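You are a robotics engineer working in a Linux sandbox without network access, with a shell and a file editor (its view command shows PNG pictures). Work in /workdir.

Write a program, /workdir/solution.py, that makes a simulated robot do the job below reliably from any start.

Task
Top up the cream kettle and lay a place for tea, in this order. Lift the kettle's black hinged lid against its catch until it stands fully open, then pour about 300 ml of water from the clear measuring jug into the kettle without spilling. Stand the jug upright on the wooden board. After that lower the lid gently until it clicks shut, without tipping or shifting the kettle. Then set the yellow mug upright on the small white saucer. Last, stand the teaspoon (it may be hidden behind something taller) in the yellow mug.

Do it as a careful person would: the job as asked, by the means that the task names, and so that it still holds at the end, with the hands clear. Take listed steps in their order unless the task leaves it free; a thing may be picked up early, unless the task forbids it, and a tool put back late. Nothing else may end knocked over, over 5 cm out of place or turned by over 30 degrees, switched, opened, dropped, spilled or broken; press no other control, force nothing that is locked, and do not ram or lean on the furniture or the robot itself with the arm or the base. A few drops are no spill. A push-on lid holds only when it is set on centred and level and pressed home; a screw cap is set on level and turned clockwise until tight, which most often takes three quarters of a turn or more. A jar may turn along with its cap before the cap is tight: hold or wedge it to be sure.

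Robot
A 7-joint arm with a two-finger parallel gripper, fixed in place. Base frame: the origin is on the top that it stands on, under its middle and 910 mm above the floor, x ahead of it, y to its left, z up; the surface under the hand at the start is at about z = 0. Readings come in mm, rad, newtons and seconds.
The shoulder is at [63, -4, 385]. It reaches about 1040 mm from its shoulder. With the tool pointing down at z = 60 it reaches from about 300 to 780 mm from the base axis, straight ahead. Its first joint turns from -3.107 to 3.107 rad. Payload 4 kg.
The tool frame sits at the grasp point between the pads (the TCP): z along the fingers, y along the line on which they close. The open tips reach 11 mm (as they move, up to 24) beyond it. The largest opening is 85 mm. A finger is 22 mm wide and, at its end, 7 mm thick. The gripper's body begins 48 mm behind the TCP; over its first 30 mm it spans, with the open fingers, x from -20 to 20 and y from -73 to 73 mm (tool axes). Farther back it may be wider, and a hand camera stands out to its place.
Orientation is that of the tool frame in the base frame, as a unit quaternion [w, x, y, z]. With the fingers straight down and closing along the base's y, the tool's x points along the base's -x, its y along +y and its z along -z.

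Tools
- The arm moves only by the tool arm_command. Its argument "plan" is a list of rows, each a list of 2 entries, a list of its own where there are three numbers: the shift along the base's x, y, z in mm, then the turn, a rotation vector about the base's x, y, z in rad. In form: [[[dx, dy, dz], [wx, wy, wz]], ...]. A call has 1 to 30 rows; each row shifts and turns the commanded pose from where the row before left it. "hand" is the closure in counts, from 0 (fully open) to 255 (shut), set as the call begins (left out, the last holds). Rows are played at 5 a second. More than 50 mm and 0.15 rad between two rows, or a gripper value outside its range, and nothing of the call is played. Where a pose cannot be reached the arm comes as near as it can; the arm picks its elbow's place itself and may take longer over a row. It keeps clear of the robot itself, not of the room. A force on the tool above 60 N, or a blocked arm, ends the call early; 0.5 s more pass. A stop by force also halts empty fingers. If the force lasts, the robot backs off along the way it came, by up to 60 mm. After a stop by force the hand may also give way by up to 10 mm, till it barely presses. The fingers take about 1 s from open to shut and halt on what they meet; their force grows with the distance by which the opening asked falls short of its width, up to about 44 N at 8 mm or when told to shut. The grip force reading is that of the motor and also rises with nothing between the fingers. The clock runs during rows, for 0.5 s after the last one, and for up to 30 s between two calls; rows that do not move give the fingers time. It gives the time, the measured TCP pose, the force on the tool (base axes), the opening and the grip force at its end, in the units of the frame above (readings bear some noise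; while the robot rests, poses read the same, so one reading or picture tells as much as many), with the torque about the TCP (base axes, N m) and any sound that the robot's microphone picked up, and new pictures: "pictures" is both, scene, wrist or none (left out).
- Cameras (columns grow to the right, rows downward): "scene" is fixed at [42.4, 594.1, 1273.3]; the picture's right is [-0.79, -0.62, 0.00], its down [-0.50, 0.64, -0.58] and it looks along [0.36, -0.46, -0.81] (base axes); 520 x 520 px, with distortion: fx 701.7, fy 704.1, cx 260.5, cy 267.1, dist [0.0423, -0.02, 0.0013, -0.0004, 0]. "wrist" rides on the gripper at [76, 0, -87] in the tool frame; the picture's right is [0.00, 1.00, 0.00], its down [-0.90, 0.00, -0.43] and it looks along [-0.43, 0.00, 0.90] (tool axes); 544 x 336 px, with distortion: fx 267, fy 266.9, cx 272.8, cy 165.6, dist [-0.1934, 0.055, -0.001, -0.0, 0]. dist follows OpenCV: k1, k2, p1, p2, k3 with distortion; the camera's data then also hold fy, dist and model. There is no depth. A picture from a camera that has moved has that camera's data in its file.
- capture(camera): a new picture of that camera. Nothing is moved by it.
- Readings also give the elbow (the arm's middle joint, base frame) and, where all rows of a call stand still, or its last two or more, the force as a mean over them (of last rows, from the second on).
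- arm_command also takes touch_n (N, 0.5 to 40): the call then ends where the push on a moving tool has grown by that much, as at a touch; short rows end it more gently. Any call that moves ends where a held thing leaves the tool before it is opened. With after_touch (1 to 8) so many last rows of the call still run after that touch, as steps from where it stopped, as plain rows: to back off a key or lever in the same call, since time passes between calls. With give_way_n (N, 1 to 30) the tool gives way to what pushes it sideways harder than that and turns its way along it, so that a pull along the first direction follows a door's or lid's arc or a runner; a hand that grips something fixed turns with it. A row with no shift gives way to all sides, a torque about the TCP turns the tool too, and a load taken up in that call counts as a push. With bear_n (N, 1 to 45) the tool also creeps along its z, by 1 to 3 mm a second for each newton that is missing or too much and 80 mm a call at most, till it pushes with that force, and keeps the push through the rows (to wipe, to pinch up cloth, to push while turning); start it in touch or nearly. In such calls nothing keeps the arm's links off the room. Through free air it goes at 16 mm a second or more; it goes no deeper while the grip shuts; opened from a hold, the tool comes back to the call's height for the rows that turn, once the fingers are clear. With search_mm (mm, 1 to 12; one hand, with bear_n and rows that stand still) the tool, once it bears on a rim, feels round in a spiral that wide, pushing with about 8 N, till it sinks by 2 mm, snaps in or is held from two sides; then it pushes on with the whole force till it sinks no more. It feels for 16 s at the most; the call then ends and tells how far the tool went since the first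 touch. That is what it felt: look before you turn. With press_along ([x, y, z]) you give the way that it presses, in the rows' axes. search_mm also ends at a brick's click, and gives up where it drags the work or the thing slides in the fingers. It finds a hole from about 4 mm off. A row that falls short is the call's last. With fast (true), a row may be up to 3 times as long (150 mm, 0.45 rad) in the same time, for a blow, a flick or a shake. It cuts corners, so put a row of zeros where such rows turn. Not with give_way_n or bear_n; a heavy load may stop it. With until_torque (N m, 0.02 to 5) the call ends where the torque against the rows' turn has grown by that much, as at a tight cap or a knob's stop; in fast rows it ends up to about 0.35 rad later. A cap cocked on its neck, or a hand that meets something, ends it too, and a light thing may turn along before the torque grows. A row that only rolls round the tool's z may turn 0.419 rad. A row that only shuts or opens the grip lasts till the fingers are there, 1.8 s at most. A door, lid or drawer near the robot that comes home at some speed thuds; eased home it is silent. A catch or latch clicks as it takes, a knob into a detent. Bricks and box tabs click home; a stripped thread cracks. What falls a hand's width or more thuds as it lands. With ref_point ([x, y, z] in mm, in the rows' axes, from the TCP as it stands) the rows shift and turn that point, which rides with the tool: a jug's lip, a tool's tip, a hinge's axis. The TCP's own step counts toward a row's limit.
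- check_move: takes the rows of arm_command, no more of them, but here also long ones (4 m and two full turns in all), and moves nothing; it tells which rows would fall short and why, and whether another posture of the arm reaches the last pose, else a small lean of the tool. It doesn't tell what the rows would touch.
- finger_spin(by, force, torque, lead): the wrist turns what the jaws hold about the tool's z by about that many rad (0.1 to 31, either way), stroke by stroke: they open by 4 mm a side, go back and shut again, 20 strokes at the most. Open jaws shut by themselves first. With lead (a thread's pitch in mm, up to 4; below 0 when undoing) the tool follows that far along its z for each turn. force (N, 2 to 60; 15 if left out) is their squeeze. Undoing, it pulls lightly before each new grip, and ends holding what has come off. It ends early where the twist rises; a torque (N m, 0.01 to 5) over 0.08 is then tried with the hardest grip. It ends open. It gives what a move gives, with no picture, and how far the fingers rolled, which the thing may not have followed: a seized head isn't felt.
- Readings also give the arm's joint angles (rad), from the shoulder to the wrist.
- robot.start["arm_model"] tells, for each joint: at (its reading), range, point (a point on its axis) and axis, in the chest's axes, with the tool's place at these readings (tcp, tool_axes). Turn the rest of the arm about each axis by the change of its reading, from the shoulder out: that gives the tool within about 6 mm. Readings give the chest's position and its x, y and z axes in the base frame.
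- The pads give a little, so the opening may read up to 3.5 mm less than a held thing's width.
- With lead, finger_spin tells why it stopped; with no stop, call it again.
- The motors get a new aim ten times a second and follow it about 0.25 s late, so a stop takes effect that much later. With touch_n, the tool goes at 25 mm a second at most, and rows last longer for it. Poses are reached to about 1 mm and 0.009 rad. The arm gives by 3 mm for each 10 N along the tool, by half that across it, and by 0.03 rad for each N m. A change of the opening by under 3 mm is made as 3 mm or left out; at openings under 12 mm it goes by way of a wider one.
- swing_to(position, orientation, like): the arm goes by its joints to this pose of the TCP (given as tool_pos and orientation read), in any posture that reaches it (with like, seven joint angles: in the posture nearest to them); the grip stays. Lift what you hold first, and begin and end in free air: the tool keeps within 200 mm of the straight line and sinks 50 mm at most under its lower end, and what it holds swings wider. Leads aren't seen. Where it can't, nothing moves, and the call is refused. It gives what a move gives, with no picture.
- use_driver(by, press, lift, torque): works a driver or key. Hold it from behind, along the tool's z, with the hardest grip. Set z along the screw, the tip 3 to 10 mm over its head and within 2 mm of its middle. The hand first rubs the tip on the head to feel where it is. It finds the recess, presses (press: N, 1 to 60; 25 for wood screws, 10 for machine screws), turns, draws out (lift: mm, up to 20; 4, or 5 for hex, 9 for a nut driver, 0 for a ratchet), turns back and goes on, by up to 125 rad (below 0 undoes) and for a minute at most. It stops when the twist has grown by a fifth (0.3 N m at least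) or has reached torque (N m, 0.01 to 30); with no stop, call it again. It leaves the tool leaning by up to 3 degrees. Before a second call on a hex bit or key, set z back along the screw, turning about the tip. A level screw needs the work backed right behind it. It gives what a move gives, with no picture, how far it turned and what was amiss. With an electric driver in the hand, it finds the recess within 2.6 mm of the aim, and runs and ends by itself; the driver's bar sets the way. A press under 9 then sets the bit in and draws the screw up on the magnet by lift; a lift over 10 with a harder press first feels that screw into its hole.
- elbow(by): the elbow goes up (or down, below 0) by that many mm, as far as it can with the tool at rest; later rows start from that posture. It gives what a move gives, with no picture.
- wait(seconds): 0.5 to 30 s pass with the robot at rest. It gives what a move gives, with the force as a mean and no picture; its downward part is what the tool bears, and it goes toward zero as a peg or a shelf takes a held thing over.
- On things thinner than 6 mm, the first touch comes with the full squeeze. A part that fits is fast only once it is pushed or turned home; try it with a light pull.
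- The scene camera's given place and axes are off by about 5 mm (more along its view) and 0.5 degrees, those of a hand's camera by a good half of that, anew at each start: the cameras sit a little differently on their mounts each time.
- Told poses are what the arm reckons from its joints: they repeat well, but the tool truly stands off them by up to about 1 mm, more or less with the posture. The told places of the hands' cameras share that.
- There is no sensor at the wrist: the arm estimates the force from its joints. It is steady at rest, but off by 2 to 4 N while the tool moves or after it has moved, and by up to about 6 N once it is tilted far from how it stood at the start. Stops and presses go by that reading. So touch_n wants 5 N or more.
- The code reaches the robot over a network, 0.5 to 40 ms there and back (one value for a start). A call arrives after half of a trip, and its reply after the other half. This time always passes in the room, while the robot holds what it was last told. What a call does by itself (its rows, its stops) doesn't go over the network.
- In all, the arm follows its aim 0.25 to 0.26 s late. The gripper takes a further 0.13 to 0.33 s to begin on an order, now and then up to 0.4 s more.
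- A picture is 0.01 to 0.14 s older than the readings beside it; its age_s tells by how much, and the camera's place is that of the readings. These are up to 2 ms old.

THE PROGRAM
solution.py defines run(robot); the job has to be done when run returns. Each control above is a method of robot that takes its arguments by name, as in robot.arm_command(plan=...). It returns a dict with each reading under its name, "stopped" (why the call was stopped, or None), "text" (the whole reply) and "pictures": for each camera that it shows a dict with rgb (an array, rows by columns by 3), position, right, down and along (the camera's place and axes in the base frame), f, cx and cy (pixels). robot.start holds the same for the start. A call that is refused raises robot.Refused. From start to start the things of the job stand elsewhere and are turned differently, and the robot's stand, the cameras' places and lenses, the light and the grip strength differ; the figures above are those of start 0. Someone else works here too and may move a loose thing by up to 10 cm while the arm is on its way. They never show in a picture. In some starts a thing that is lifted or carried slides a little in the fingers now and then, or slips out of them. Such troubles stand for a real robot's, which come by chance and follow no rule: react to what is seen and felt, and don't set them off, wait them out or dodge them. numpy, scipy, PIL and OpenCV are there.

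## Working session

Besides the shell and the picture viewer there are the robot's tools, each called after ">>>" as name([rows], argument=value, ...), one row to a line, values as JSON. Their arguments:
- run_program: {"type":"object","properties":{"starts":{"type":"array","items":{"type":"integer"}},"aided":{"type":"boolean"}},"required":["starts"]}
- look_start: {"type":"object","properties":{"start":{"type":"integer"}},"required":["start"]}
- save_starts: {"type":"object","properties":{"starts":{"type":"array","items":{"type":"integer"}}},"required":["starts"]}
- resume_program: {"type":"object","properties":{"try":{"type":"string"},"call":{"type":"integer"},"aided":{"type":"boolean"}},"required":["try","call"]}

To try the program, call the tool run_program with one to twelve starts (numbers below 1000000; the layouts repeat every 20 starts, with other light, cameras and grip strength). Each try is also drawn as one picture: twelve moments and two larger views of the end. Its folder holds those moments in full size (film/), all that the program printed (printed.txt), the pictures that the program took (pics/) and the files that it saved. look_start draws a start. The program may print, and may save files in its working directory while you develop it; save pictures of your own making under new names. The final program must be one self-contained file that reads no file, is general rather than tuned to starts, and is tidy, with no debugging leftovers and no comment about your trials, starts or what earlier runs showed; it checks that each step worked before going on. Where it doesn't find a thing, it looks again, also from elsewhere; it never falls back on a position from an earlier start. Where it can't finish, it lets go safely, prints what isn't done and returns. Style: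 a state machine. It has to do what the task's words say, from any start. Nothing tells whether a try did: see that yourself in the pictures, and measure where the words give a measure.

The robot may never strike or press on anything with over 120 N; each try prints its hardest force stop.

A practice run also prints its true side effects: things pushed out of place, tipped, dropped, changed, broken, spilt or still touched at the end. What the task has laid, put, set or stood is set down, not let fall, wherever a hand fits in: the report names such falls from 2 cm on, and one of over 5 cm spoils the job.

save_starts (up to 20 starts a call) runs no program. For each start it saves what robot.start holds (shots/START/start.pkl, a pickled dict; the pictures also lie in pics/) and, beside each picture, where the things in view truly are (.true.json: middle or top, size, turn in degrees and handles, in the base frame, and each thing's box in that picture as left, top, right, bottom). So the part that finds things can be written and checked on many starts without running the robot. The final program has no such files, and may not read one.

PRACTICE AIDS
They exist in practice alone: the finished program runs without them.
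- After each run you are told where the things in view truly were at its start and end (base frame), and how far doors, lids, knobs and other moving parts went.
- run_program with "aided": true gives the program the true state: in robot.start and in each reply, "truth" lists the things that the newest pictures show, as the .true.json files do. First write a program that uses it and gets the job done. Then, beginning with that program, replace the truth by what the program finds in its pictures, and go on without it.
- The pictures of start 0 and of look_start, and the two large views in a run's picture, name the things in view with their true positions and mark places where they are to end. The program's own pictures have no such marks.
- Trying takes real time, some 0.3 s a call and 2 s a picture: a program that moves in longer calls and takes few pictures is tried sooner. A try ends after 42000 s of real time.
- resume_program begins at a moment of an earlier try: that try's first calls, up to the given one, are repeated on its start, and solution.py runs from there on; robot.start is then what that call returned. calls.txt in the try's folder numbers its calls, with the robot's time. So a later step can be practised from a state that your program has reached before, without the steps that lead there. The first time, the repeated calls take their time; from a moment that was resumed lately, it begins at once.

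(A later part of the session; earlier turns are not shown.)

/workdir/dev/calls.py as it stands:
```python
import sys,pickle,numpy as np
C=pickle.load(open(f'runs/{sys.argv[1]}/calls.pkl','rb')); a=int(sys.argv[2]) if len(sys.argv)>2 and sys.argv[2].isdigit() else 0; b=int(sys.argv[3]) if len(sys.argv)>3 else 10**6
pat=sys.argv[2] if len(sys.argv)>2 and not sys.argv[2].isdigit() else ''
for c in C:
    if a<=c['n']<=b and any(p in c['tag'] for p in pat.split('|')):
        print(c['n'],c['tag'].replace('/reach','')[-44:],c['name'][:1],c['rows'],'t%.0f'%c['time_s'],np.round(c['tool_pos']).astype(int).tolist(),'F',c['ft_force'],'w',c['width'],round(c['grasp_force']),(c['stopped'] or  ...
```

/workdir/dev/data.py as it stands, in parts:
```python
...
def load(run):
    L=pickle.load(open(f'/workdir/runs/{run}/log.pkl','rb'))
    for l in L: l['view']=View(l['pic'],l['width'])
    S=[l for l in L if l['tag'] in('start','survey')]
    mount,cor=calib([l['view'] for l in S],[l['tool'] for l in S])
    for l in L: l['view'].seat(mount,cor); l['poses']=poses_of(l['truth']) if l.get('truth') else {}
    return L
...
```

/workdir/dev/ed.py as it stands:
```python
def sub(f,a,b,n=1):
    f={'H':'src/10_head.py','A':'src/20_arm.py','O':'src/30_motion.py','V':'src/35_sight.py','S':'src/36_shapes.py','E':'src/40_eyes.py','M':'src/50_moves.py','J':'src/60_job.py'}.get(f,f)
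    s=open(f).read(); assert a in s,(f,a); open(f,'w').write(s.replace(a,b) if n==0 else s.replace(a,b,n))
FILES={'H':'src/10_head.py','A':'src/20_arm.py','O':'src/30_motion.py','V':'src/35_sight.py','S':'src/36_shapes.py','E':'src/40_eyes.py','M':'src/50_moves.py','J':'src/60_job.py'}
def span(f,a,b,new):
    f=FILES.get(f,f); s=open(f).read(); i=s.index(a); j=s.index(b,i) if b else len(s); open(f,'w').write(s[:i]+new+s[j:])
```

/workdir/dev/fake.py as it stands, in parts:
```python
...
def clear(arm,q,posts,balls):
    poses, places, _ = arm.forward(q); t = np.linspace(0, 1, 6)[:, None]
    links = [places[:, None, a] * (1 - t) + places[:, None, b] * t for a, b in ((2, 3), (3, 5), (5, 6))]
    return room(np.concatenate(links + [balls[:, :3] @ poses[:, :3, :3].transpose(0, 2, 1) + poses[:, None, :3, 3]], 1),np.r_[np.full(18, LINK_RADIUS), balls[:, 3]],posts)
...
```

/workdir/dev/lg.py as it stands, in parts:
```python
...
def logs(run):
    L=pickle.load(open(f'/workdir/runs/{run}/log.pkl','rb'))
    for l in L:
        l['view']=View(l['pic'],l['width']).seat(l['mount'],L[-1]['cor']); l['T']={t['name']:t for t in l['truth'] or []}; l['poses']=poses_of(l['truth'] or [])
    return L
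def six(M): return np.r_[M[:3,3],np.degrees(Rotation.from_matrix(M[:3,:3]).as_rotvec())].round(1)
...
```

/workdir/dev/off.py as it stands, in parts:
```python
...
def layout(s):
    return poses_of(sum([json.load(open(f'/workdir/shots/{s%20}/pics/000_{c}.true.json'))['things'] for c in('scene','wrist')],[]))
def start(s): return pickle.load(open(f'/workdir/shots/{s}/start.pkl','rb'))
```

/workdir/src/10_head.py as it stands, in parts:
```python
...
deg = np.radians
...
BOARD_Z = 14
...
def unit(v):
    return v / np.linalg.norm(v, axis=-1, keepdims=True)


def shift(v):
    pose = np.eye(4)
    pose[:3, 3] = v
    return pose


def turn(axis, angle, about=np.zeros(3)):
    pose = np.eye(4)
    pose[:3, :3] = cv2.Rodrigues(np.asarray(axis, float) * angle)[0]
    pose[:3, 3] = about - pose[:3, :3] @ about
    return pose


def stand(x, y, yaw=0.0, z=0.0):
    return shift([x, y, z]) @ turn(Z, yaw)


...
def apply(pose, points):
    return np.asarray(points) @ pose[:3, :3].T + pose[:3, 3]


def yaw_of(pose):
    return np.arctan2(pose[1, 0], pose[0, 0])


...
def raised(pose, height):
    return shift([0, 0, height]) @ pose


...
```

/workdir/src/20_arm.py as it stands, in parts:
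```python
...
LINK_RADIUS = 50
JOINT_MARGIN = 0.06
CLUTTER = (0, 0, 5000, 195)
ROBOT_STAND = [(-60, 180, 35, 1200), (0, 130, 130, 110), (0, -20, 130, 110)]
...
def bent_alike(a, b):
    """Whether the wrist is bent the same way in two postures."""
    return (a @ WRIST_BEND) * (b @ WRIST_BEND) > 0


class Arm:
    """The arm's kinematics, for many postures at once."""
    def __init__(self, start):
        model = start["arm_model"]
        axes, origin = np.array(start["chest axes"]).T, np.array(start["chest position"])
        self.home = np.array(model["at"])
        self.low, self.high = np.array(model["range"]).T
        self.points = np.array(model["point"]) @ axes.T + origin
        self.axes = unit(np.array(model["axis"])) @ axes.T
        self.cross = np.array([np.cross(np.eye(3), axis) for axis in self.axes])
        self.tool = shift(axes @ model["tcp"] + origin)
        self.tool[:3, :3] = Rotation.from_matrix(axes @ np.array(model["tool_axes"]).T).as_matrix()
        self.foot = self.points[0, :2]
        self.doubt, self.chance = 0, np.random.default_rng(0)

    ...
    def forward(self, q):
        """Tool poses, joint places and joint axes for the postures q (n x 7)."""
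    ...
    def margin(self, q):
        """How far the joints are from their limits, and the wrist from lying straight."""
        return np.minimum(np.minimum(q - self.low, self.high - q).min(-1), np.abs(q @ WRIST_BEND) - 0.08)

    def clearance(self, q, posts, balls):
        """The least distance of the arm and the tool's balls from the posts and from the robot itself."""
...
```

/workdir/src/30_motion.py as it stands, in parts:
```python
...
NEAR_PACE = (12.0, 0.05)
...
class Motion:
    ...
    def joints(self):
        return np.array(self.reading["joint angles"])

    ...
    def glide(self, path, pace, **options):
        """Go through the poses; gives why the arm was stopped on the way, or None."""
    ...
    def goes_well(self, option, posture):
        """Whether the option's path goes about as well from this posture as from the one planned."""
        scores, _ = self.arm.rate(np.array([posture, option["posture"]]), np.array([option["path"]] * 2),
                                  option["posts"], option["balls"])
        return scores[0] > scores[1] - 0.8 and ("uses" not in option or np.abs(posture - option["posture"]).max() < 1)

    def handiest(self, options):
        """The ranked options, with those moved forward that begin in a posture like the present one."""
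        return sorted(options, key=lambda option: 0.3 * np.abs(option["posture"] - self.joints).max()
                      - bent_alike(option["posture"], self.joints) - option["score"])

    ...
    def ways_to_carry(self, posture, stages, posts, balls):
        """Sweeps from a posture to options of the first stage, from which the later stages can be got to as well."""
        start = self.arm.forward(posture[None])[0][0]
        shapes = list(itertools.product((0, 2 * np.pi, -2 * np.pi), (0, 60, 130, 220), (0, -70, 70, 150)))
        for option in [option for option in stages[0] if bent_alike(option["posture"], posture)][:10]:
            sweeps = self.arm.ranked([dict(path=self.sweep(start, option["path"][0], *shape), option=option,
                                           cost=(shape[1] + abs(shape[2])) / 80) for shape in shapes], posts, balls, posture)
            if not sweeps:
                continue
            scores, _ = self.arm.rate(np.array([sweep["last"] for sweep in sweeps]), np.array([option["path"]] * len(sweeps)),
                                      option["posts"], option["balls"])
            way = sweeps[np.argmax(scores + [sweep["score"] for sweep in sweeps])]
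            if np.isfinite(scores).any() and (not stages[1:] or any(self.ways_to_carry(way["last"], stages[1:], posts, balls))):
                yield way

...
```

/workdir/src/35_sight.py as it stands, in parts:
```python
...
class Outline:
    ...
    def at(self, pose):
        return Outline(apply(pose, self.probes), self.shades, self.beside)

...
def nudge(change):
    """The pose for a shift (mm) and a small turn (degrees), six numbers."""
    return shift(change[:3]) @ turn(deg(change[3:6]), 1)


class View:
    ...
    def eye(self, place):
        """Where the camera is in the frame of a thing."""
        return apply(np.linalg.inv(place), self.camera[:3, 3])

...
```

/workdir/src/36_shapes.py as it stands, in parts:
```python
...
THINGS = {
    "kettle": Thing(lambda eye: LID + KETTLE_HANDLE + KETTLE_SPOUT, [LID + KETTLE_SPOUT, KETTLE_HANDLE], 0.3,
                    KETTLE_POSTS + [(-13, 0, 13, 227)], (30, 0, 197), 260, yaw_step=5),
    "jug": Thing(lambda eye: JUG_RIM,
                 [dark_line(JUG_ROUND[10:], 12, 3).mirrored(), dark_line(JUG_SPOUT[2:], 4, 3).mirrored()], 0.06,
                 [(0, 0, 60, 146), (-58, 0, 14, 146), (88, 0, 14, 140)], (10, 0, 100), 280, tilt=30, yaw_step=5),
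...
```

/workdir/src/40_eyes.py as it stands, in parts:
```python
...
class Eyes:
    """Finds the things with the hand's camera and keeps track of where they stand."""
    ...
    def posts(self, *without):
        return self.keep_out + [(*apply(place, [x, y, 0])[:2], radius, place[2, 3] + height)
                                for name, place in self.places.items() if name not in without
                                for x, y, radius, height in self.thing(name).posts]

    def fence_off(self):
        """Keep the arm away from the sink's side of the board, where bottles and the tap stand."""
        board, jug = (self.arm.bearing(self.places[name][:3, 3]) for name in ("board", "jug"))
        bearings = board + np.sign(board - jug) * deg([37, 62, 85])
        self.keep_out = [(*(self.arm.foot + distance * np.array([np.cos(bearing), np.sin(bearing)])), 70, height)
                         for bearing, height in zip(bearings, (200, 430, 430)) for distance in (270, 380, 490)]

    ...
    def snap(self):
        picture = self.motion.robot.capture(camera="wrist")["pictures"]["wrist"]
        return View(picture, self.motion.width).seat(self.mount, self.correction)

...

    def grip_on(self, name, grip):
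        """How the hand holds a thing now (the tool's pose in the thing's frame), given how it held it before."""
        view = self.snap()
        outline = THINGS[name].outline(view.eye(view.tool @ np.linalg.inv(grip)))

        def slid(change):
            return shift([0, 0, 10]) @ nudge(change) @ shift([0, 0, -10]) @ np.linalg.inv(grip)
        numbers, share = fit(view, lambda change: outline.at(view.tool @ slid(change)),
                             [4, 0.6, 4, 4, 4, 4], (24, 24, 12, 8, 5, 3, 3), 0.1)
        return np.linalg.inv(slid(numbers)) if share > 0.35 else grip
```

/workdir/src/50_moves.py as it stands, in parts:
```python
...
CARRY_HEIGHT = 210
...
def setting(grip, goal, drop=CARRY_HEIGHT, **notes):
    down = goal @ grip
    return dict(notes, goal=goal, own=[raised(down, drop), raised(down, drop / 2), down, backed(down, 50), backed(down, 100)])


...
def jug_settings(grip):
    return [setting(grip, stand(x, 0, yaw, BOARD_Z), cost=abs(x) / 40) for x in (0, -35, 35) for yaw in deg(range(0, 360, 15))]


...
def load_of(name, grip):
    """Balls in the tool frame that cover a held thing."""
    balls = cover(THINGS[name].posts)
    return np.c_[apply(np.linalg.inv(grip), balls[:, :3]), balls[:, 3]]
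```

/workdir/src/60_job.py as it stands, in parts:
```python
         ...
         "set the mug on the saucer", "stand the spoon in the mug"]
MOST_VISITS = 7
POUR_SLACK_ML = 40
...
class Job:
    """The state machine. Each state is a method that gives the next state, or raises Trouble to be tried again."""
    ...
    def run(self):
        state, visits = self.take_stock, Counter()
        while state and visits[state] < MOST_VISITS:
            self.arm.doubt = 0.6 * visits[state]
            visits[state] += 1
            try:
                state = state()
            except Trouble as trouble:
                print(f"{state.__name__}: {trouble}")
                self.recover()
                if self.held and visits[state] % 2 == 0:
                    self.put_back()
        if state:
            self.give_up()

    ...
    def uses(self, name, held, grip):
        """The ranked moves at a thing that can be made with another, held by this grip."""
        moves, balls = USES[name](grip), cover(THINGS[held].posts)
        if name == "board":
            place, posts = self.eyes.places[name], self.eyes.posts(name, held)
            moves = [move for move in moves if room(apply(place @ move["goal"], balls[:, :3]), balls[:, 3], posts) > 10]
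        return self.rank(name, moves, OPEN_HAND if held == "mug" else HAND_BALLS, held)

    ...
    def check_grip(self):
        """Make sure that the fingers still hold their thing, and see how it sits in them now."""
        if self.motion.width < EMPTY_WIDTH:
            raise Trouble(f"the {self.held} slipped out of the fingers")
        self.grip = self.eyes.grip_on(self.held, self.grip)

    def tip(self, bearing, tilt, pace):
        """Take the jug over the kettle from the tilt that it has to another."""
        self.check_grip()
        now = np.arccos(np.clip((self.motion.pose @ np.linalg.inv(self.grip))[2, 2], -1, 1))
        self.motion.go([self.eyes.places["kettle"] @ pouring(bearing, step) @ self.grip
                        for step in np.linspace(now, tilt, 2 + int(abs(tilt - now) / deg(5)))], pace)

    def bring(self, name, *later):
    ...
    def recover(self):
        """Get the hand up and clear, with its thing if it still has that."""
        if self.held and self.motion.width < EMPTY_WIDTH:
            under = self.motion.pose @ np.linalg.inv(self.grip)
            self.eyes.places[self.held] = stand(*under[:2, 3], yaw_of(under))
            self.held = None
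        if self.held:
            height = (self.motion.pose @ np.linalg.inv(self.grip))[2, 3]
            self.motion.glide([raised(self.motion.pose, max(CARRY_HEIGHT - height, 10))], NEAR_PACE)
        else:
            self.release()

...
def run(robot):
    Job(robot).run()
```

View /workdir/view/a.png

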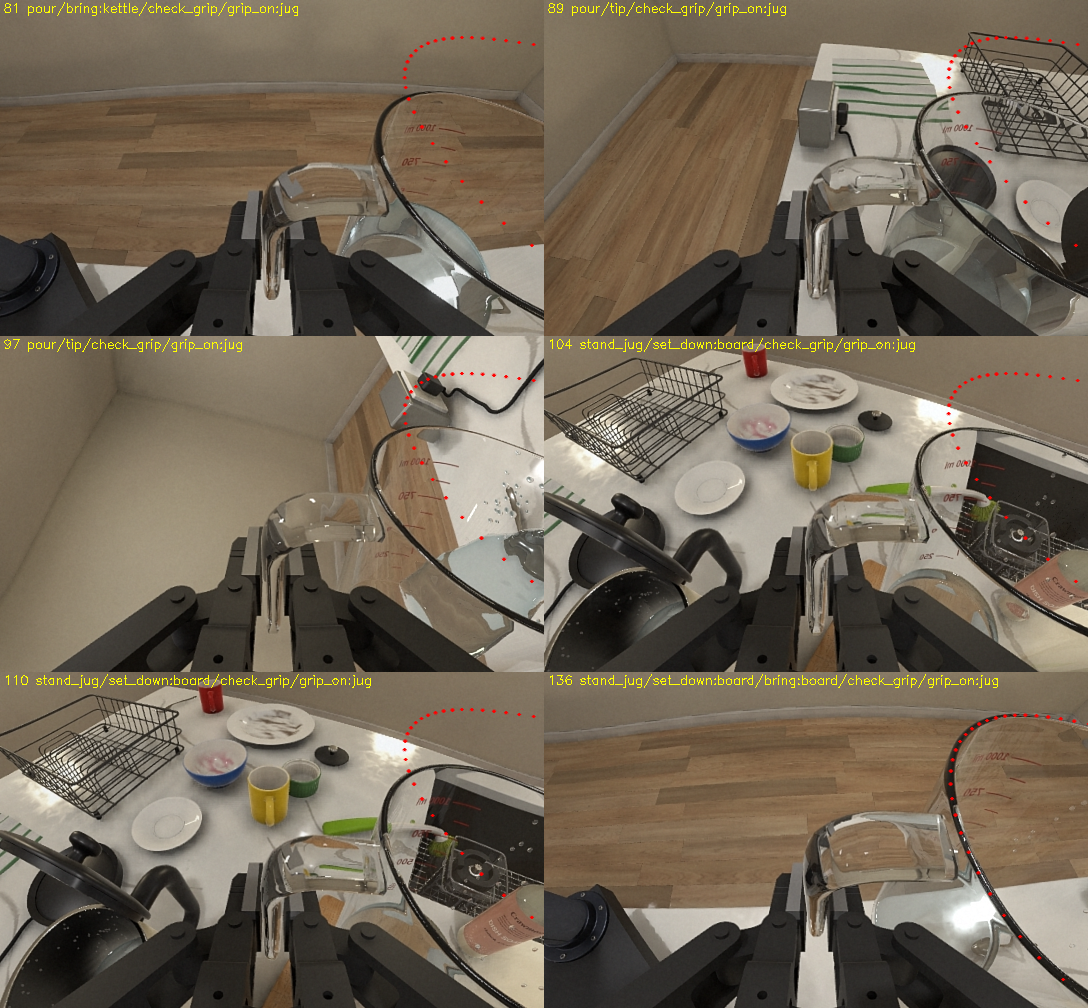

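```bash
cd /workdir; cat dev/off.py | cut -c1-220; cat > dev/replay.py <<'EOF'
# rebuild a Job at a logged moment: job_at(run, n)
exec(open('/workdir/dev/lg.py').read())
class Still:
    class Refused(Exception): pass
    def __init__(s,st): s.start=st
    def check_move(s,plan): return {'text':''}
def job_at(run,n):
    L=logs(run); C=pickle.load(open(f'/workdir/runs/{run}/calls.pkl','rb')); s=int(run.split('start')[1])
    l=[x for x in L if x['n']<=n][-1]; c=[x for x in C if x['n']<=n][-1]
    j=Job(Still(start(s%20))); e=j.eyes; e.places=dict(l['places']); e.lid=l['lid']; e.correction=L[-1]['cor']
    f=[x for x in L if 'open_lid' in x['tag']][0]; keep=e.places; e.places=f['places']; e.fence_off(); j.jug_home=f['places']['jug']; e.places=keep
    q=np.array(c['joint angles']); p=j.arm.forward(q[None])[0][0]
    j.motion.reading=dict(c,tool_pos=p[:3,3],orientation=np.roll(Rotation.from_matrix(p[:3,:3]).as_quat(),1))
    j.held,j.grip=l['held'],l['grip']
    for f,a,r in l['res']:
        if f=='grip_on': j.grip=r
        if f=='match' and r is not None: e.places[a[0]]=r
    if j.held: j.motion.load=load_of(j.held,j.grip)
    return j
EOF
cat > /tmp/r.py <<'EOF'
exec(open('/workdir/dev/replay.py').read())
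for n in (136,159):
    j=job_at('017_start51',n); m=j.motion; print(m.joints, j.arm.margin(m.joints), j.arm.clearance(m.joints[None],j.eyes.posts(),m.balls), j.arm.clearance(m.joints[None],[CLUTTER],m.balls), j.arm.clearance(m.joints[None],[],m.balls))
    U=m.handiest(j.uses('board','jug',j.grip)); print(len(U),sum(bent_alike(u['posture'],m.joints) for u in U))
    for u in [u for u in U if bent_alike(u['posture'],m.joints)][:24]:
        print(u['posture'].round(1),round(u['score'],1),len(list(m.ways_to_carry(m.joints,[[u]],j.eyes.posts()+[CLUTTER],m.balls))))
EOF
export OMP_NUM_THREADS=1 OPENBLAS_NUM_THREADS=1; python3 /tmp/r.py; python3 dev/calls.py 017_start51 120 136 | cut -c1-150
```

```text
import sys,pickle,json,time,glob
sys.path.insert(0,'/workdir/dev')
for f in sorted(glob.glob('/workdir/src/[1-3]*.py')): exec(open(f).read())
np.set_printoptions(precision=2,suppress=True,linewidth=160)
OFF={'kettle':-31,'measuring jug':-14.5,'mug':-19}
NAMES={'kettle':'kettle','jug':'measuring jug','mug':'mug','saucer':'saucer','spoon':'teaspoon','board':'board'}
def poses_of(things):
    T={t['name']:t for t in things}; out={}
    for k,n in NAMES.items():
        if n in T:
            t=T[n]; c=t.get('centre') or t['top']; out[k]=stand(c[0],c[1],deg(t['yaw']))@shift([OFF.get(n,0),0,0])
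    if 'dish soap cap' in T: out['bottle']=stand(*T['dish soap cap']['centre'][:2])
    return out
def layout(s):
    return poses_of(sum([json.load(open(f'/workdir/shots/{s%20}/pics/000_{c}.true.json'))['things'] for c in('scene','wrist')],[]))
def start(s): return pickle.load(open(f'/workdir/shots/{s}/start.pkl','rb'))
[ 0.25  0.53 -0.37  2.17  2.13 -0.95 -0.62] 0.3597300000000003 [93.29] [9.73] [191.12]
6 6
[ 1.2  0.4  0.   2.3 -1.7 -1.   0.5] 2.8 0
[ 1.1  0.5  0.   2.  -2.  -1.1  0.7] 2.7 0
[ 1.3  0.4  0.   2.2 -1.8 -1.   0.6] 2.2 0
[ 1.1  0.4  0.   2.3 -1.6 -0.9  0.5] 2.0 0
[ 1.   0.5  0.   2.1 -1.9 -1.1  0.7] 2.0 0
[-0.   0.8 -0.   1.4  2.9 -1.9 -0.2] -0.1 0
[ 0.25  0.55 -0.39  2.15  2.17 -0.97 -0.63] 0.3817300000000001 [98.59] [13.34] [190.58]
6 6
[ 1.2  0.4  0.   2.3 -1.7 -1.   0.5] 2.8 0
[ 1.1  0.5  0.   2.1 -1.9 -1.1  0.6] 2.7 0
[ 1.3  0.4  0.   2.2 -1.8 -1.   0.5] 2.2 0
[ 1.1  0.4  0.   2.3 -1.6 -0.9  0.5] 1.9 0
[ 1.   0.5  0.   2.1 -1.9 -1.   0.6] 2.0 0
[-0.   0.8 -0.   1.4  2.9 -1.9 -0.2] -0.1 0
120 put_back/release/open_to a 3 t274 [242, 297, 148] F [-3.0, 0.8, -0.6] w 84.7 0  
121 take_jug/locate:kettle/look/view_from/travel a 14 t278 [296, 345, 439] F [-3.9, 1.0, -1.4] w 84.7 0  
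122 ug/locate:kettle/look/view_from/travel/swing s 0 t286 [452, 344, 442] F [-0.3, 1.3, -0.7] w 84.7 0  
123 take_jug/locate:kettle/look/view_from/travel a 1 t287 [452, 345, 416] F [-2.1, 1.4, -0.8] w 84.7 0  
126 take_jug/locate:jug/look/view_from/travel a 23 t292 [306, 335, 259] F [-3.6, 1.8, 0.8] w 84.7 0  
129 take_jug/lift:jug/grasp:jug/travel a 6 t296 [239, 301, 142] F [-3.6, 1.4, -0.1] w 84.7 0  
131 take_jug/lift:jug/grasp:jug/open_to a 3 t298 [239, 301, 143] F [-2.9, -0.2, 0.3] w 20.9 0  
132 take_jug/lift:jug/grasp:jug a 9 t302 [181, 361, 85] F [-2.6, 0.5, 0.6] w 20.9 0  
133 take_jug/lift:jug/grasp:jug/open_to a 3 t304 [182, 361, 87] F [-0.9, 2.6, 3.4] w 10.1 21  
134 take_jug/lift:jug a 3 t305 [181, 361, 96] F [-2.7, 1.9, -1.9] w 10.1 21  
135 take_jug/lift:jug a 17 t309 [184, 362, 298] F [-4.5, 1.2, -3.6] w 10.1 21  
```

```bash
cd /workdir; cat > /tmp/m.py <<'EOF'
exec(open('/workdir/dev/lg.py').read())
for l in logs(sys.argv[1]):
    if any(p in l['tag'] for p in sys.argv[2].split('|')):
        print(l['n'],l['tag'][-50:],[(f,a[0],None if r is None else six(r)[[0,1,2,5]].tolist() if f=='match' else six(a[1]@np.linalg.inv(r)).tolist()) for f,a,r in l['res'] if f in('match','grip_on')])
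EOF
cp /tmp/m.py dev/res.py; python3 dev/res.py 017_start47 'mug|spoon'; python3 dev/lg.py 'take_mug' 3 017_start47 >/dev/null; for s in 47 41 43; do python3 dev/calls.py 017_start$s press_home | cut -c1-150; done
```

```text
147 take_mug/locate:saucer/look/view_from [('match', 'saucer', [799.3, -180.6, 0.0, 0.1])]
150 take_mug/locate:mug/look/view_from [('match', 'mug', [631.5, -263.0, 0.0, 96.4])]
153 take_mug/lift:mug/grasp:mug [('match', 'mug', None)]
157 take_mug/locate:saucer/look/view_from [('match', 'saucer', [800.3, -181.9, 0.0, -0.2])]
160 take_mug/locate:mug/look/view_from [('match', 'mug', [669.4, -322.9, 0.0, 92.3])]
163 take_mug/locate:mug/look/view_from [('match', 'mug', [669.5, -323.8, 0.0, 92.3])]
166 take_mug/lift:mug/grasp:mug [('match', 'mug', [669.5, -322.3, 0.0, 92.6])]
172 et_down:saucer/bring:saucer/check_grip/grip_on:mug [('grip_on', 'mug', [1.0, 2.6, 0.8, 1.8, -2.0, 0.7])]
175 :saucer/bring:saucer/recheck:saucer/peek/view_from [('match', 'saucer', [799.7, -181.2, 0.0, -0.0])]
178 set_mug/set_down:saucer/check_grip/grip_on:mug [('grip_on', 'mug', [1.3, 1.0, 0.4, 0.7, -0.9, 0.5])]
186 check_mug/locate:mug/look/view_from [('match', 'mug', [801.8, -182.9, 6.0, 106.7]), ('match', 'saucer', [799.8, -181.0, 0.0, -7.0])]
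189 take_spoon/locate:spoon/look/view_from [('match', 'spoon', [696.6, 252.7, 0.0, 123.9])]
193 take_spoon/turn_round:spoon/grasp:spoon [('match', 'spoon', [696.3, 252.9, 0.0, 123.7])]
204 take_spoon/locate:spoon/look/view_from [('match', 'spoon', [698.2, 251.9, 0.0, -27.2])]
208 take_spoon/lift:spoon/grasp:spoon [('match', 'spoon', [695.7, 253.6, 0.0, -26.5])]
214 on/set_down:mug/bring:mug/check_grip/grip_on:spoon [('grip_on', 'spoon', [1.4, -0.1, -0.4, -0.6, 1.1, 0.3])]
217 /set_down:mug/bring:mug/recheck:mug/peek/view_from [('match', 'mug', [802.1, -181.4, 6.0, 108.0])]
221 stand_spoon/set_down:mug/check_grip/grip_on:spoon [('grip_on', 'spoon', [1.2, -0.1, -0.8, -0.1, 1.2, -0.1])]
230 check_spoon/locate:mug/look/view_from [('match', 'mug', [802.0, -183.3, 6.0, 106.8])]
139 shut_lid/swing_lid/press_home a 21 t297 [602, 10, 240] F [-0.6, 1.6, -0.1] w 23.6 28 stopped in row 11: the force on the tool changed by as much a
140 shut_lid/swing_lid/press_home a 21 t300 [602, 9, 235] F [2.9, 0.9, -0.7] w 23.6 29 stopped in row 12: the force on the tool changed by as much as 
133 shut_lid/swing_lid/press_home a 21 t284 [674, 110, 241] F [1.6, -1.9, 3.6] w 23.6 37 stopped in row 12: the force on the tool changed by as much a
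134 shut_lid/swing_lid/press_home a 21 t288 [674, 110, 238] F [0.4, -2.0, 2.8] w 23.6 37 stopped in row 14: the force on the tool changed by as much a
136 shut_lid/swing_lid/press_home a 21 t301 [625, -10, 241] F [-0.2, -1.3, 2.5] w 23.5 38 stopped in row 11: the force on the tool changed by as much 
137 shut_lid/swing_lid/press_home a 21 t304 [625, -10, 237] F [-0.5, 0.3, 3.6] w 23.5 38 stopped in row 11: the force on the tool changed by as much a
```

View /workdir/view/a.png

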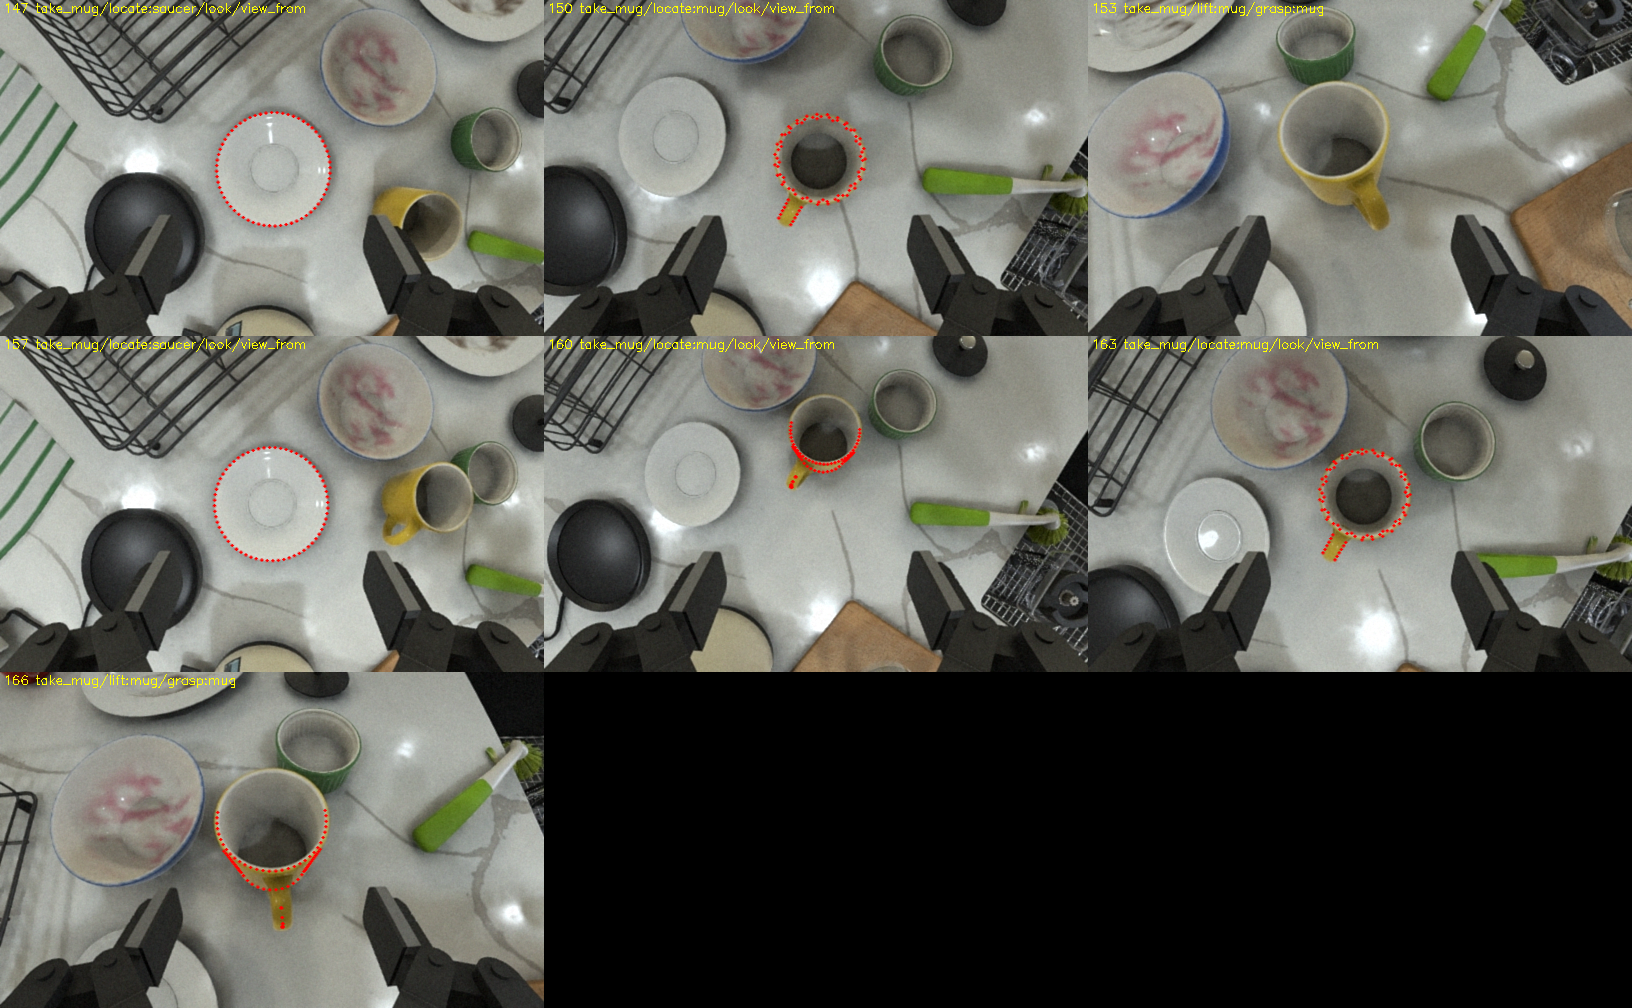

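```bash
cd /workdir; cat > /tmp/e.py <<'EOF'
exec(open('dev/ed.py').read())
span('E','    def grip_on(self, name, grip):',None,'''    def grip_on(self, name, grip):
        """How the hand holds a thing now (the tool's pose in the thing's frame), given how it held it before.

        Where it does not show at once, it is looked for where it may have slid or swung between the pads.
        """
        view = self.snap()
        pads, down = shift([0, 0, 10]), unit(-view.tool[2, :3] * [1, 0, 1])

        def sitting(slide, swing):
            guess = np.linalg.inv(pads) @ shift(slide * down) @ np.linalg.inv(grip)
            outline = THINGS[name].outline(view.eye(view.tool @ pads @ turn(Y, deg(swing)) @ guess))

            def slid(change):
                return pads @ turn(Y, deg(swing)) @ nudge(change) @ guess
            numbers, share = fit(view, lambda change: outline.at(view.tool @ slid(change)),
                                 [4, 0.6, 4, 4, 4, 4], (24, 24, 12, 8, 5, 3, 3), 0.1)
            return np.linalg.inv(slid(numbers)), share - (slide + abs(swing)) / 500
        fits = [sitting(0, 0)]
        if fits[0][1] < 0.7:
            fits += [sitting(*slip) for slip in itertools.product((0, 8, 16, 24), range(-45, 46, 15))]
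        return max([(grip, 0.35), *fits], key=lambda found: found[1])[0]


''')
sub('J','''        self.grip = self.eyes.grip_on(self.held, self.grip)
''','''        self.grip = self.eyes.grip_on(self.held, self.grip)
        self.motion.load = load_of(self.held, self.grip)

    def hoist(self):
        """Raise the held thing till it clears the clutter."""
        lack = CARRY_HEIGHT - (apply(self.motion.pose, self.motion.load[:, :3])[:, 2] - self.motion.load[:, 3]).min()
        if lack > 8:
            self.motion.glide([raised(self.motion.pose, lack)], NEAR_PACE)
''')
sub('J','''        self.check_grip()
        stages =''','''        self.check_grip()
        self.hoist()
        stages =''')
sub('J','''            height = (self.motion.pose @ np.linalg.inv(self.grip))[2, 3]
            self.motion.glide([raised(self.motion.pose, max(CARRY_HEIGHT - height, 10))], NEAR_PACE)
''','''            self.hoist()
''')
sub('J','''            self.arm.doubt = 0.6 * visits[state]
''','''            self.arm.doubt = 0.6 * visits[state]
            self.arm.reserve = TIGHT_RESERVE if self.held or visits[state] > 2 else AMPLE_RESERVE
''')
sub('J','MOST_VISITS = 7','MOST_VISITS = 8')
sub('A','JOINT_MARGIN = 0.06\n','AMPLE_RESERVE, TIGHT_RESERVE = 0.2, 0.06  # how far plans keep from the joints\' limits\n')
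sub('A','''        self.doubt, self.chance''','''        self.reserve = AMPLE_RESERVE
        self.doubt, self.chance''')
sub('A','JOINT_MARGIN','self.reserve',0)
sub('O','JOINT_MARGIN','TIGHT_RESERVE',0)
sub('O','''np.abs(posture - option["posture"]).max() < 1)''','''np.abs(posture - option["posture"]).max() < 0.2)''')
sub('O','''        for option in [option for option in stages[0] if bent_alike(option["posture"], posture)][:10]:
''','''        alike = [option for option in stages[0] if bent_alike(option["posture"], posture)]
        for option in alike[:6] + sorted(alike[6:], key=lambda option: np.abs(option["posture"] - posture).max())[:6]:
''')
sub('M','''    return [setting(grip, stand(x, 0, yaw, BOARD_Z), cost=abs(x) / 40) for x in (0, -35, 35) for yaw in deg(range(0, 360, 15))]
''','''    return [setting(grip, stand(x, y, yaw, BOARD_Z), cost=abs(x) / 50)
            for x, y in [(0, 0), *itertools.product((50, -50), (18, -18))] for yaw in deg(range(0, 360, 15))]
''')
EOF
python3 /tmp/e.py; cat > dev/regrip.py <<'EOF'
exec(open('/workdir/dev/lg.py').read())
f0=fit; S=[]
def fit(*a,**k):
    r=f0(*a,**k); S.append(r[1]); return r
for run in sys.argv[1:]:
    out=[]
    for l in logs(run):
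        for f,a,r in l['res']:
            if f=='grip_on':
                e=Eyes.__new__(Eyes); e.snap=lambda:l['view']; S.clear(); t=time.time(); g=e.grip_on(*a); d=six(g@np.linalg.inv(r)); 
                out.append(f"{a[0][0]}{l['n']}:{S[0]:.2f}"+(f">{max(S):.2f}" if len(S)>1 else '')+(f" {d.round().astype(int).tolist()}" if np.abs(d).max()>1.5 else ''))
    print(run,' '.join(out))
EOF
export OMP_NUM_THREADS=1 OPENBLAS_NUM_THREADS=1; time python3 dev/regrip.py 017_start51 017_start47 017_start41 017_start43 016_start23 016_start31 015_start0 015_start12
```

```text
017_start51 j81:0.01>0.85 [-1, -9, 26, -6, 1, 0] j89:0.26>0.90 [-2, -6, 29, -8, 2, -2] j91:0.31>0.90 [-2, -3, 28, -7, 2, -3] j94:0.18>0.99 [-2, -4, 28, -7, 2, -3] j97:0.18>0.99 [-2, -4, 28, -7, 2, -3] j99:0.32>0.89 [-2, -5, 27, -8, 1, -2] j101:0.32>0.89 [-2, -7, 28, -8, 1, -2] j104:0.07>1.00 [-3, -5, 30, -8, 2, -2] j107:0.25>0.74 [-3, -3, 30, -1, 2, 1] j110:0.12>0.76 [-3, -4, 29, -1, 2, 2] j136:0.68>0.71 j159:0.69>0.74 [0, 2, 1, 0, 0, -1]
017_start47 j88:0.74 j94:0.67>0.67 j96:0.75 j99:0.76 j102:0.76 j104:0.75 j106:0.74 j109:0.69>0.72 m172:0.88 m178:0.88 s214:0.97 s221:0.82
017_start41 j81:0.75 j87:0.69>0.69 j89:0.74 j92:0.72 j95:0.69>0.69 j97:0.75 j99:0.75 j103:0.75 m153:0.90 m159:0.85 s196:0.97 s204:0.94
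017_start43 j81:0.62>0.62 j89:0.67>0.67 j91:0.67>0.68 j94:0.72 j97:0.71 j99:0.67>0.67 j101:0.68>0.68 j105:0.72 m157:0.76 m163:0.76 s197:1.00 s204:0.82
016_start23 j80:0.67>0.67 j87:0.75 j89:0.75 j93:0.75 j96:0.75 j98:0.72 j100:0.75 j104:0.79 j132:0.78 j135:0.78 m191:0.71 m197:0.91 s230:0.97 s237:0.85
016_start31 j81:0.62>0.62 j88:0.82 j90:0.83 j94:0.83 j97:0.82 j99:0.83 j101:0.83 j105:0.83
015_start0 j85:0.72 j91:0.71 j93:0.72 j96:0.72 j99:0.75 j101:0.72 j103:0.71 j106:0.75 j134:0.71 j140:0.69>0.75 [-1, -4, 2, -1, 1, 1] j142:0.71 j144:0.72 j147:0.71 j149:0.71 j151:0.69>0.75 [-1, -5, 2, -1, 1, 1] j154:0.71 m219:0.89 m225:0.87 s259:0.70 s273:0.78
015_start12 j60:0.74 j66:0.76 j68:0.78 j71:0.78 j74:0.79 j76:0.79 j78:0.79 j85:0.81 j111:0.81 j117:0.75 j119:0.72 j121:0.75 j124:0.78 j126:0.74 j128:0.68>0.75 [-1, 7, 3, 2, 1, -2] j136:0.81 m194:0.74 m200:0.74 s235:0.91 s248:0.81
real	0m31.243s
user	0m30.785s
sys	0m0.420s
```

```bash
cd /workdir; sed -i 's/if fits\[0\]\[1\] < 0.7:/if fits[0][1] < 0.58:/; s/itertools.product((0, 8, 16, 24), range/itertools.product((0, 10, 20, 30), range/' src/40_eyes.py; export OMP_NUM_THREADS=1 OPENBLAS_NUM_THREADS=1; time timeout 560 python3 dev/fake.py 0 20 | cut -c1-260
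```

```text
0 done 6 t407 cpu15 sw8 bottle kettle3.9 jug10.2 jug6.0 kettle3.8 mug7.0 spoon12.0 spoon7.8 
1 done 6 t399 cpu16 sw7 bottle kettle3.2 jug11.9 jug7.6 kettle3.7 mug7.6 spoon12.0 spoon7.5 
2 done 6 t335 cpu13 sw5 bottle(34, 'stand_jug', array([ 503., -446.,  334.]), array([ 0.6,  0.6, -0.6])) kettle2.7 jug6.1 kettle3.9 mug7.6 spoon7.2 
3 done 6 t383 cpu17 sw4 bottle kettle3.0 jug10.6 jug6.6 kettle3.6 mug7.6 spoon12.1 spoon7.7 
4 done 6 t391 cpu13 sw5 bottle kettle3.9 jug11.3 jug6.6 kettle3.9 mug7.9 spoon12.0 spoon7.1 
5 done 6 t361 cpu12 sw5 bottle kettle3.9 jug11.9 jug7.2 kettle3.9 mug7.8 spoon7.8 
6 done 6 t318 cpu11 sw4 bottle kettle3.9 jug7.5 kettle3.9 mug8.1 spoon7.4 
7 done 6 t406 cpu14 sw7 bottle kettle3.9 jug10.8 jug6.5 kettle3.8 mug8.1 spoon11.9 spoon7.8 
8 done 6 t395 cpu22 sw6 bottle kettle2.4 jug11.7 jug7.2 kettle3.9 mug7.4 spoon12.0 spoon7.4 
9 done 6 t375 cpu12 sw6 bottle kettle3.9 jug7.3 kettle3.6 mug7.6 spoon7.9 spoon6.4 
10 done 6 t349 cpu13 sw4 bottle kettle3.9 jug10.5 jug6.6 kettle3.9 mug7.3 spoon7.2 
11 done 6 t440 cpu41 sw11 bottle kettle3.3 jug- jug8.4 jug4.4 kettle- kettle- kettle- kettle1.6 mug7.1 spoon12.0 spoon7.5 {"take_jug: it is out of the arm's reach": 1, "shut_lid: it is out of the arm's reach": 3}
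12 done 6 t400 cpu15 sw6 bottle kettle2.7 jug10.8 jug7.0 kettle3.9 mug7.6 spoon- spoon- spoon- spoon8.7 spoon5.8 {"take_spoon: it is out of the arm's reach": 3}
13 done 6 t357 cpu12 sw4 bottle kettle3.9 jug11.4 jug7.2 kettle3.9 mug7.7 spoon5.0 
14 done 6 t385 cpu15 sw4 bottle kettle- kettle- kettle- kettle0.5 jug11.9 jug7.6 kettle3.4 mug8.1 spoon12.0 spoon7.7 {"open_lid: it is out of the arm's reach": 3}
15 done 6 t433 cpu17 sw12 bottle kettle3.9 jug- jug- jug- jug2.1 kettle3.9 mug7.4 spoon11.6 spoon7.1 {"take_jug: it is out of the arm's reach": 3}
16 done 6 t375 cpu12 sw5 bottle kettle3.9 jug11.6 jug7.2 kettle3.9 mug7.4 spoon5.0 
17 done 6 t404 cpu15 sw5 bottle kettle2.4 jug11.8 jug7.4 kettle3.8 mug8.1 spoon10.4 spoon7.2 
18 done 6 t364 cpu12 sw4 bottle kettle3.9 jug11.8 jug7.2 kettle3.9 mug6.5 spoon8.1 
19 done 6 t342 cpu12 sw5 bottle kettle3.0 jug6.8 kettle3.9 mug7.6 spoon12.0 spoon7.3 
real	2m35.470s
user	5m6.434s
sys	0m0.145s
```

```bash
cd /workdir; cat > /tmp/r.py <<'EOF'
exec(open('/workdir/dev/off.py').read())
for s in range(20):
    T=layout(s); print(s,' '.join(f"{k[:3]}({P[0,3]:.0f},{P[1,3]:.0f},{np.degrees(yaw_of(P)):.0f})" for k,P in T.items()))
a=Arm(start(0)); print(a.low,a.high)
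EOF
python3 /tmp/r.py
```

```text
0 ket(610,-30,90) jug(366,123,56) mug(618,-230,145) sau(827,-240,-84) spo(579,261,-135) boa(380,-130,0) bot(193,-274,0)
1 ket(686,103,-75) jug(377,196,126) mug(705,-213,83) sau(850,-180,0) spo(669,308,-142) boa(430,-80,0) bot(243,-224,0)
2 ket(714,91,-92) jug(460,183,179) mug(736,-267,-130) sau(900,-180,0) spo(661,239,-17) boa(476,-55,85) bot(293,-224,0)
3 ket(629,-27,-89) jug(446,89,-97) mug(658,-367,-169) sau(800,-230,0) spo(583,218,12) boa(380,-130,0)
4 ket(660,-30,90) jug(459,194,167) mug(675,-247,77) sau(850,-230,0) spo(676,237,40) boa(453,-122,103) bot(243,-274,0)
5 ket(710,20,90) jug(367,135,-28) mug(732,-186,-119) sau(900,-180,0) spo(671,316,-45) boa(480,-80,0)
6 ket(690,79,102) jug(378,206,-135) mug(685,-184,76) sau(850,-180,0) spo(656,299,-25) boa(363,-65,7) bot(243,-224,0)
7 ket(610,20,90) jug(327,155,58) mug(632,-264,96) sau(800,-180,0) spo(696,253,124) boa(380,-80,0) bot(193,-224,0)
8 ket(724,45,-94) jug(444,176,106) mug(739,-262,-144) sau(900,-168,-93) spo(669,260,10) boa(506,-62,97) bot(293,-224,0)
9 ket(660,20,90) jug(417,161,-151) mug(682,-164,123) sau(842,-187,98) spo(753,296,141) boa(420,-64,179) bot(243,-224,0)
10 ket(628,-70,90) jug(388,161,40) mug(647,-219,-145) sau(805,-163,88) spo(659,193,-19) boa(380,-80,0) bot(193,-224,0)
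11 ket(470,367,-37) jug(248,431,-108) mug(781,118,166) sau(799,332,45) spo(404,554,-141) boa(411,117,134) bot(401,-128,0)
12 ket(663,31,-89) jug(403,145,-14) mug(695,-245,170) sau(850,-180,0) spo(752,319,-150) boa(430,-80,0)
13 ket(669,-46,97) jug(518,272,-72) mug(700,-236,179) sau(850,-180,0) spo(665,231,113) boa(310,-61,-179)
14 ket(693,62,-77) jug(401,227,4) mug(676,-283,96) sau(850,-180,0) spo(650,323,-164) boa(374,-53,177)
15 ket(621,76,-90) jug(287,124,-153) mug(612,-193,-38) sau(800,-180,0) spo(579,291,99) boa(380,-80,0)
16 ket(685,45,95) jug(470,228,-49) mug(739,-191,76) sau(900,-180,0) spo(728,323,30) boa(430,-16,172)
17 ket(714,49,-81) jug(477,162,-64) mug(719,-221,-169) sau(900,-230,0) spo(708,219,133) boa(480,-130,0) bot(293,-274,0)
18 ket(685,26,96) jug(472,265,-105) mug(654,-147,154) sau(859,-166,-93) spo(663,290,-33) boa(397,-70,-174)
19 ket(594,-17,-92) jug(366,171,21) mug(666,-261,-117) sau(900,-188,179) spo(664,235,13) boa(395,-79,-90)
[-3.05 -2.2  -3.05  0.03 -3.05 -2.04 -3.05] [3.05 2.2  3.05 2.53 3.05 2.04 3.05]
```

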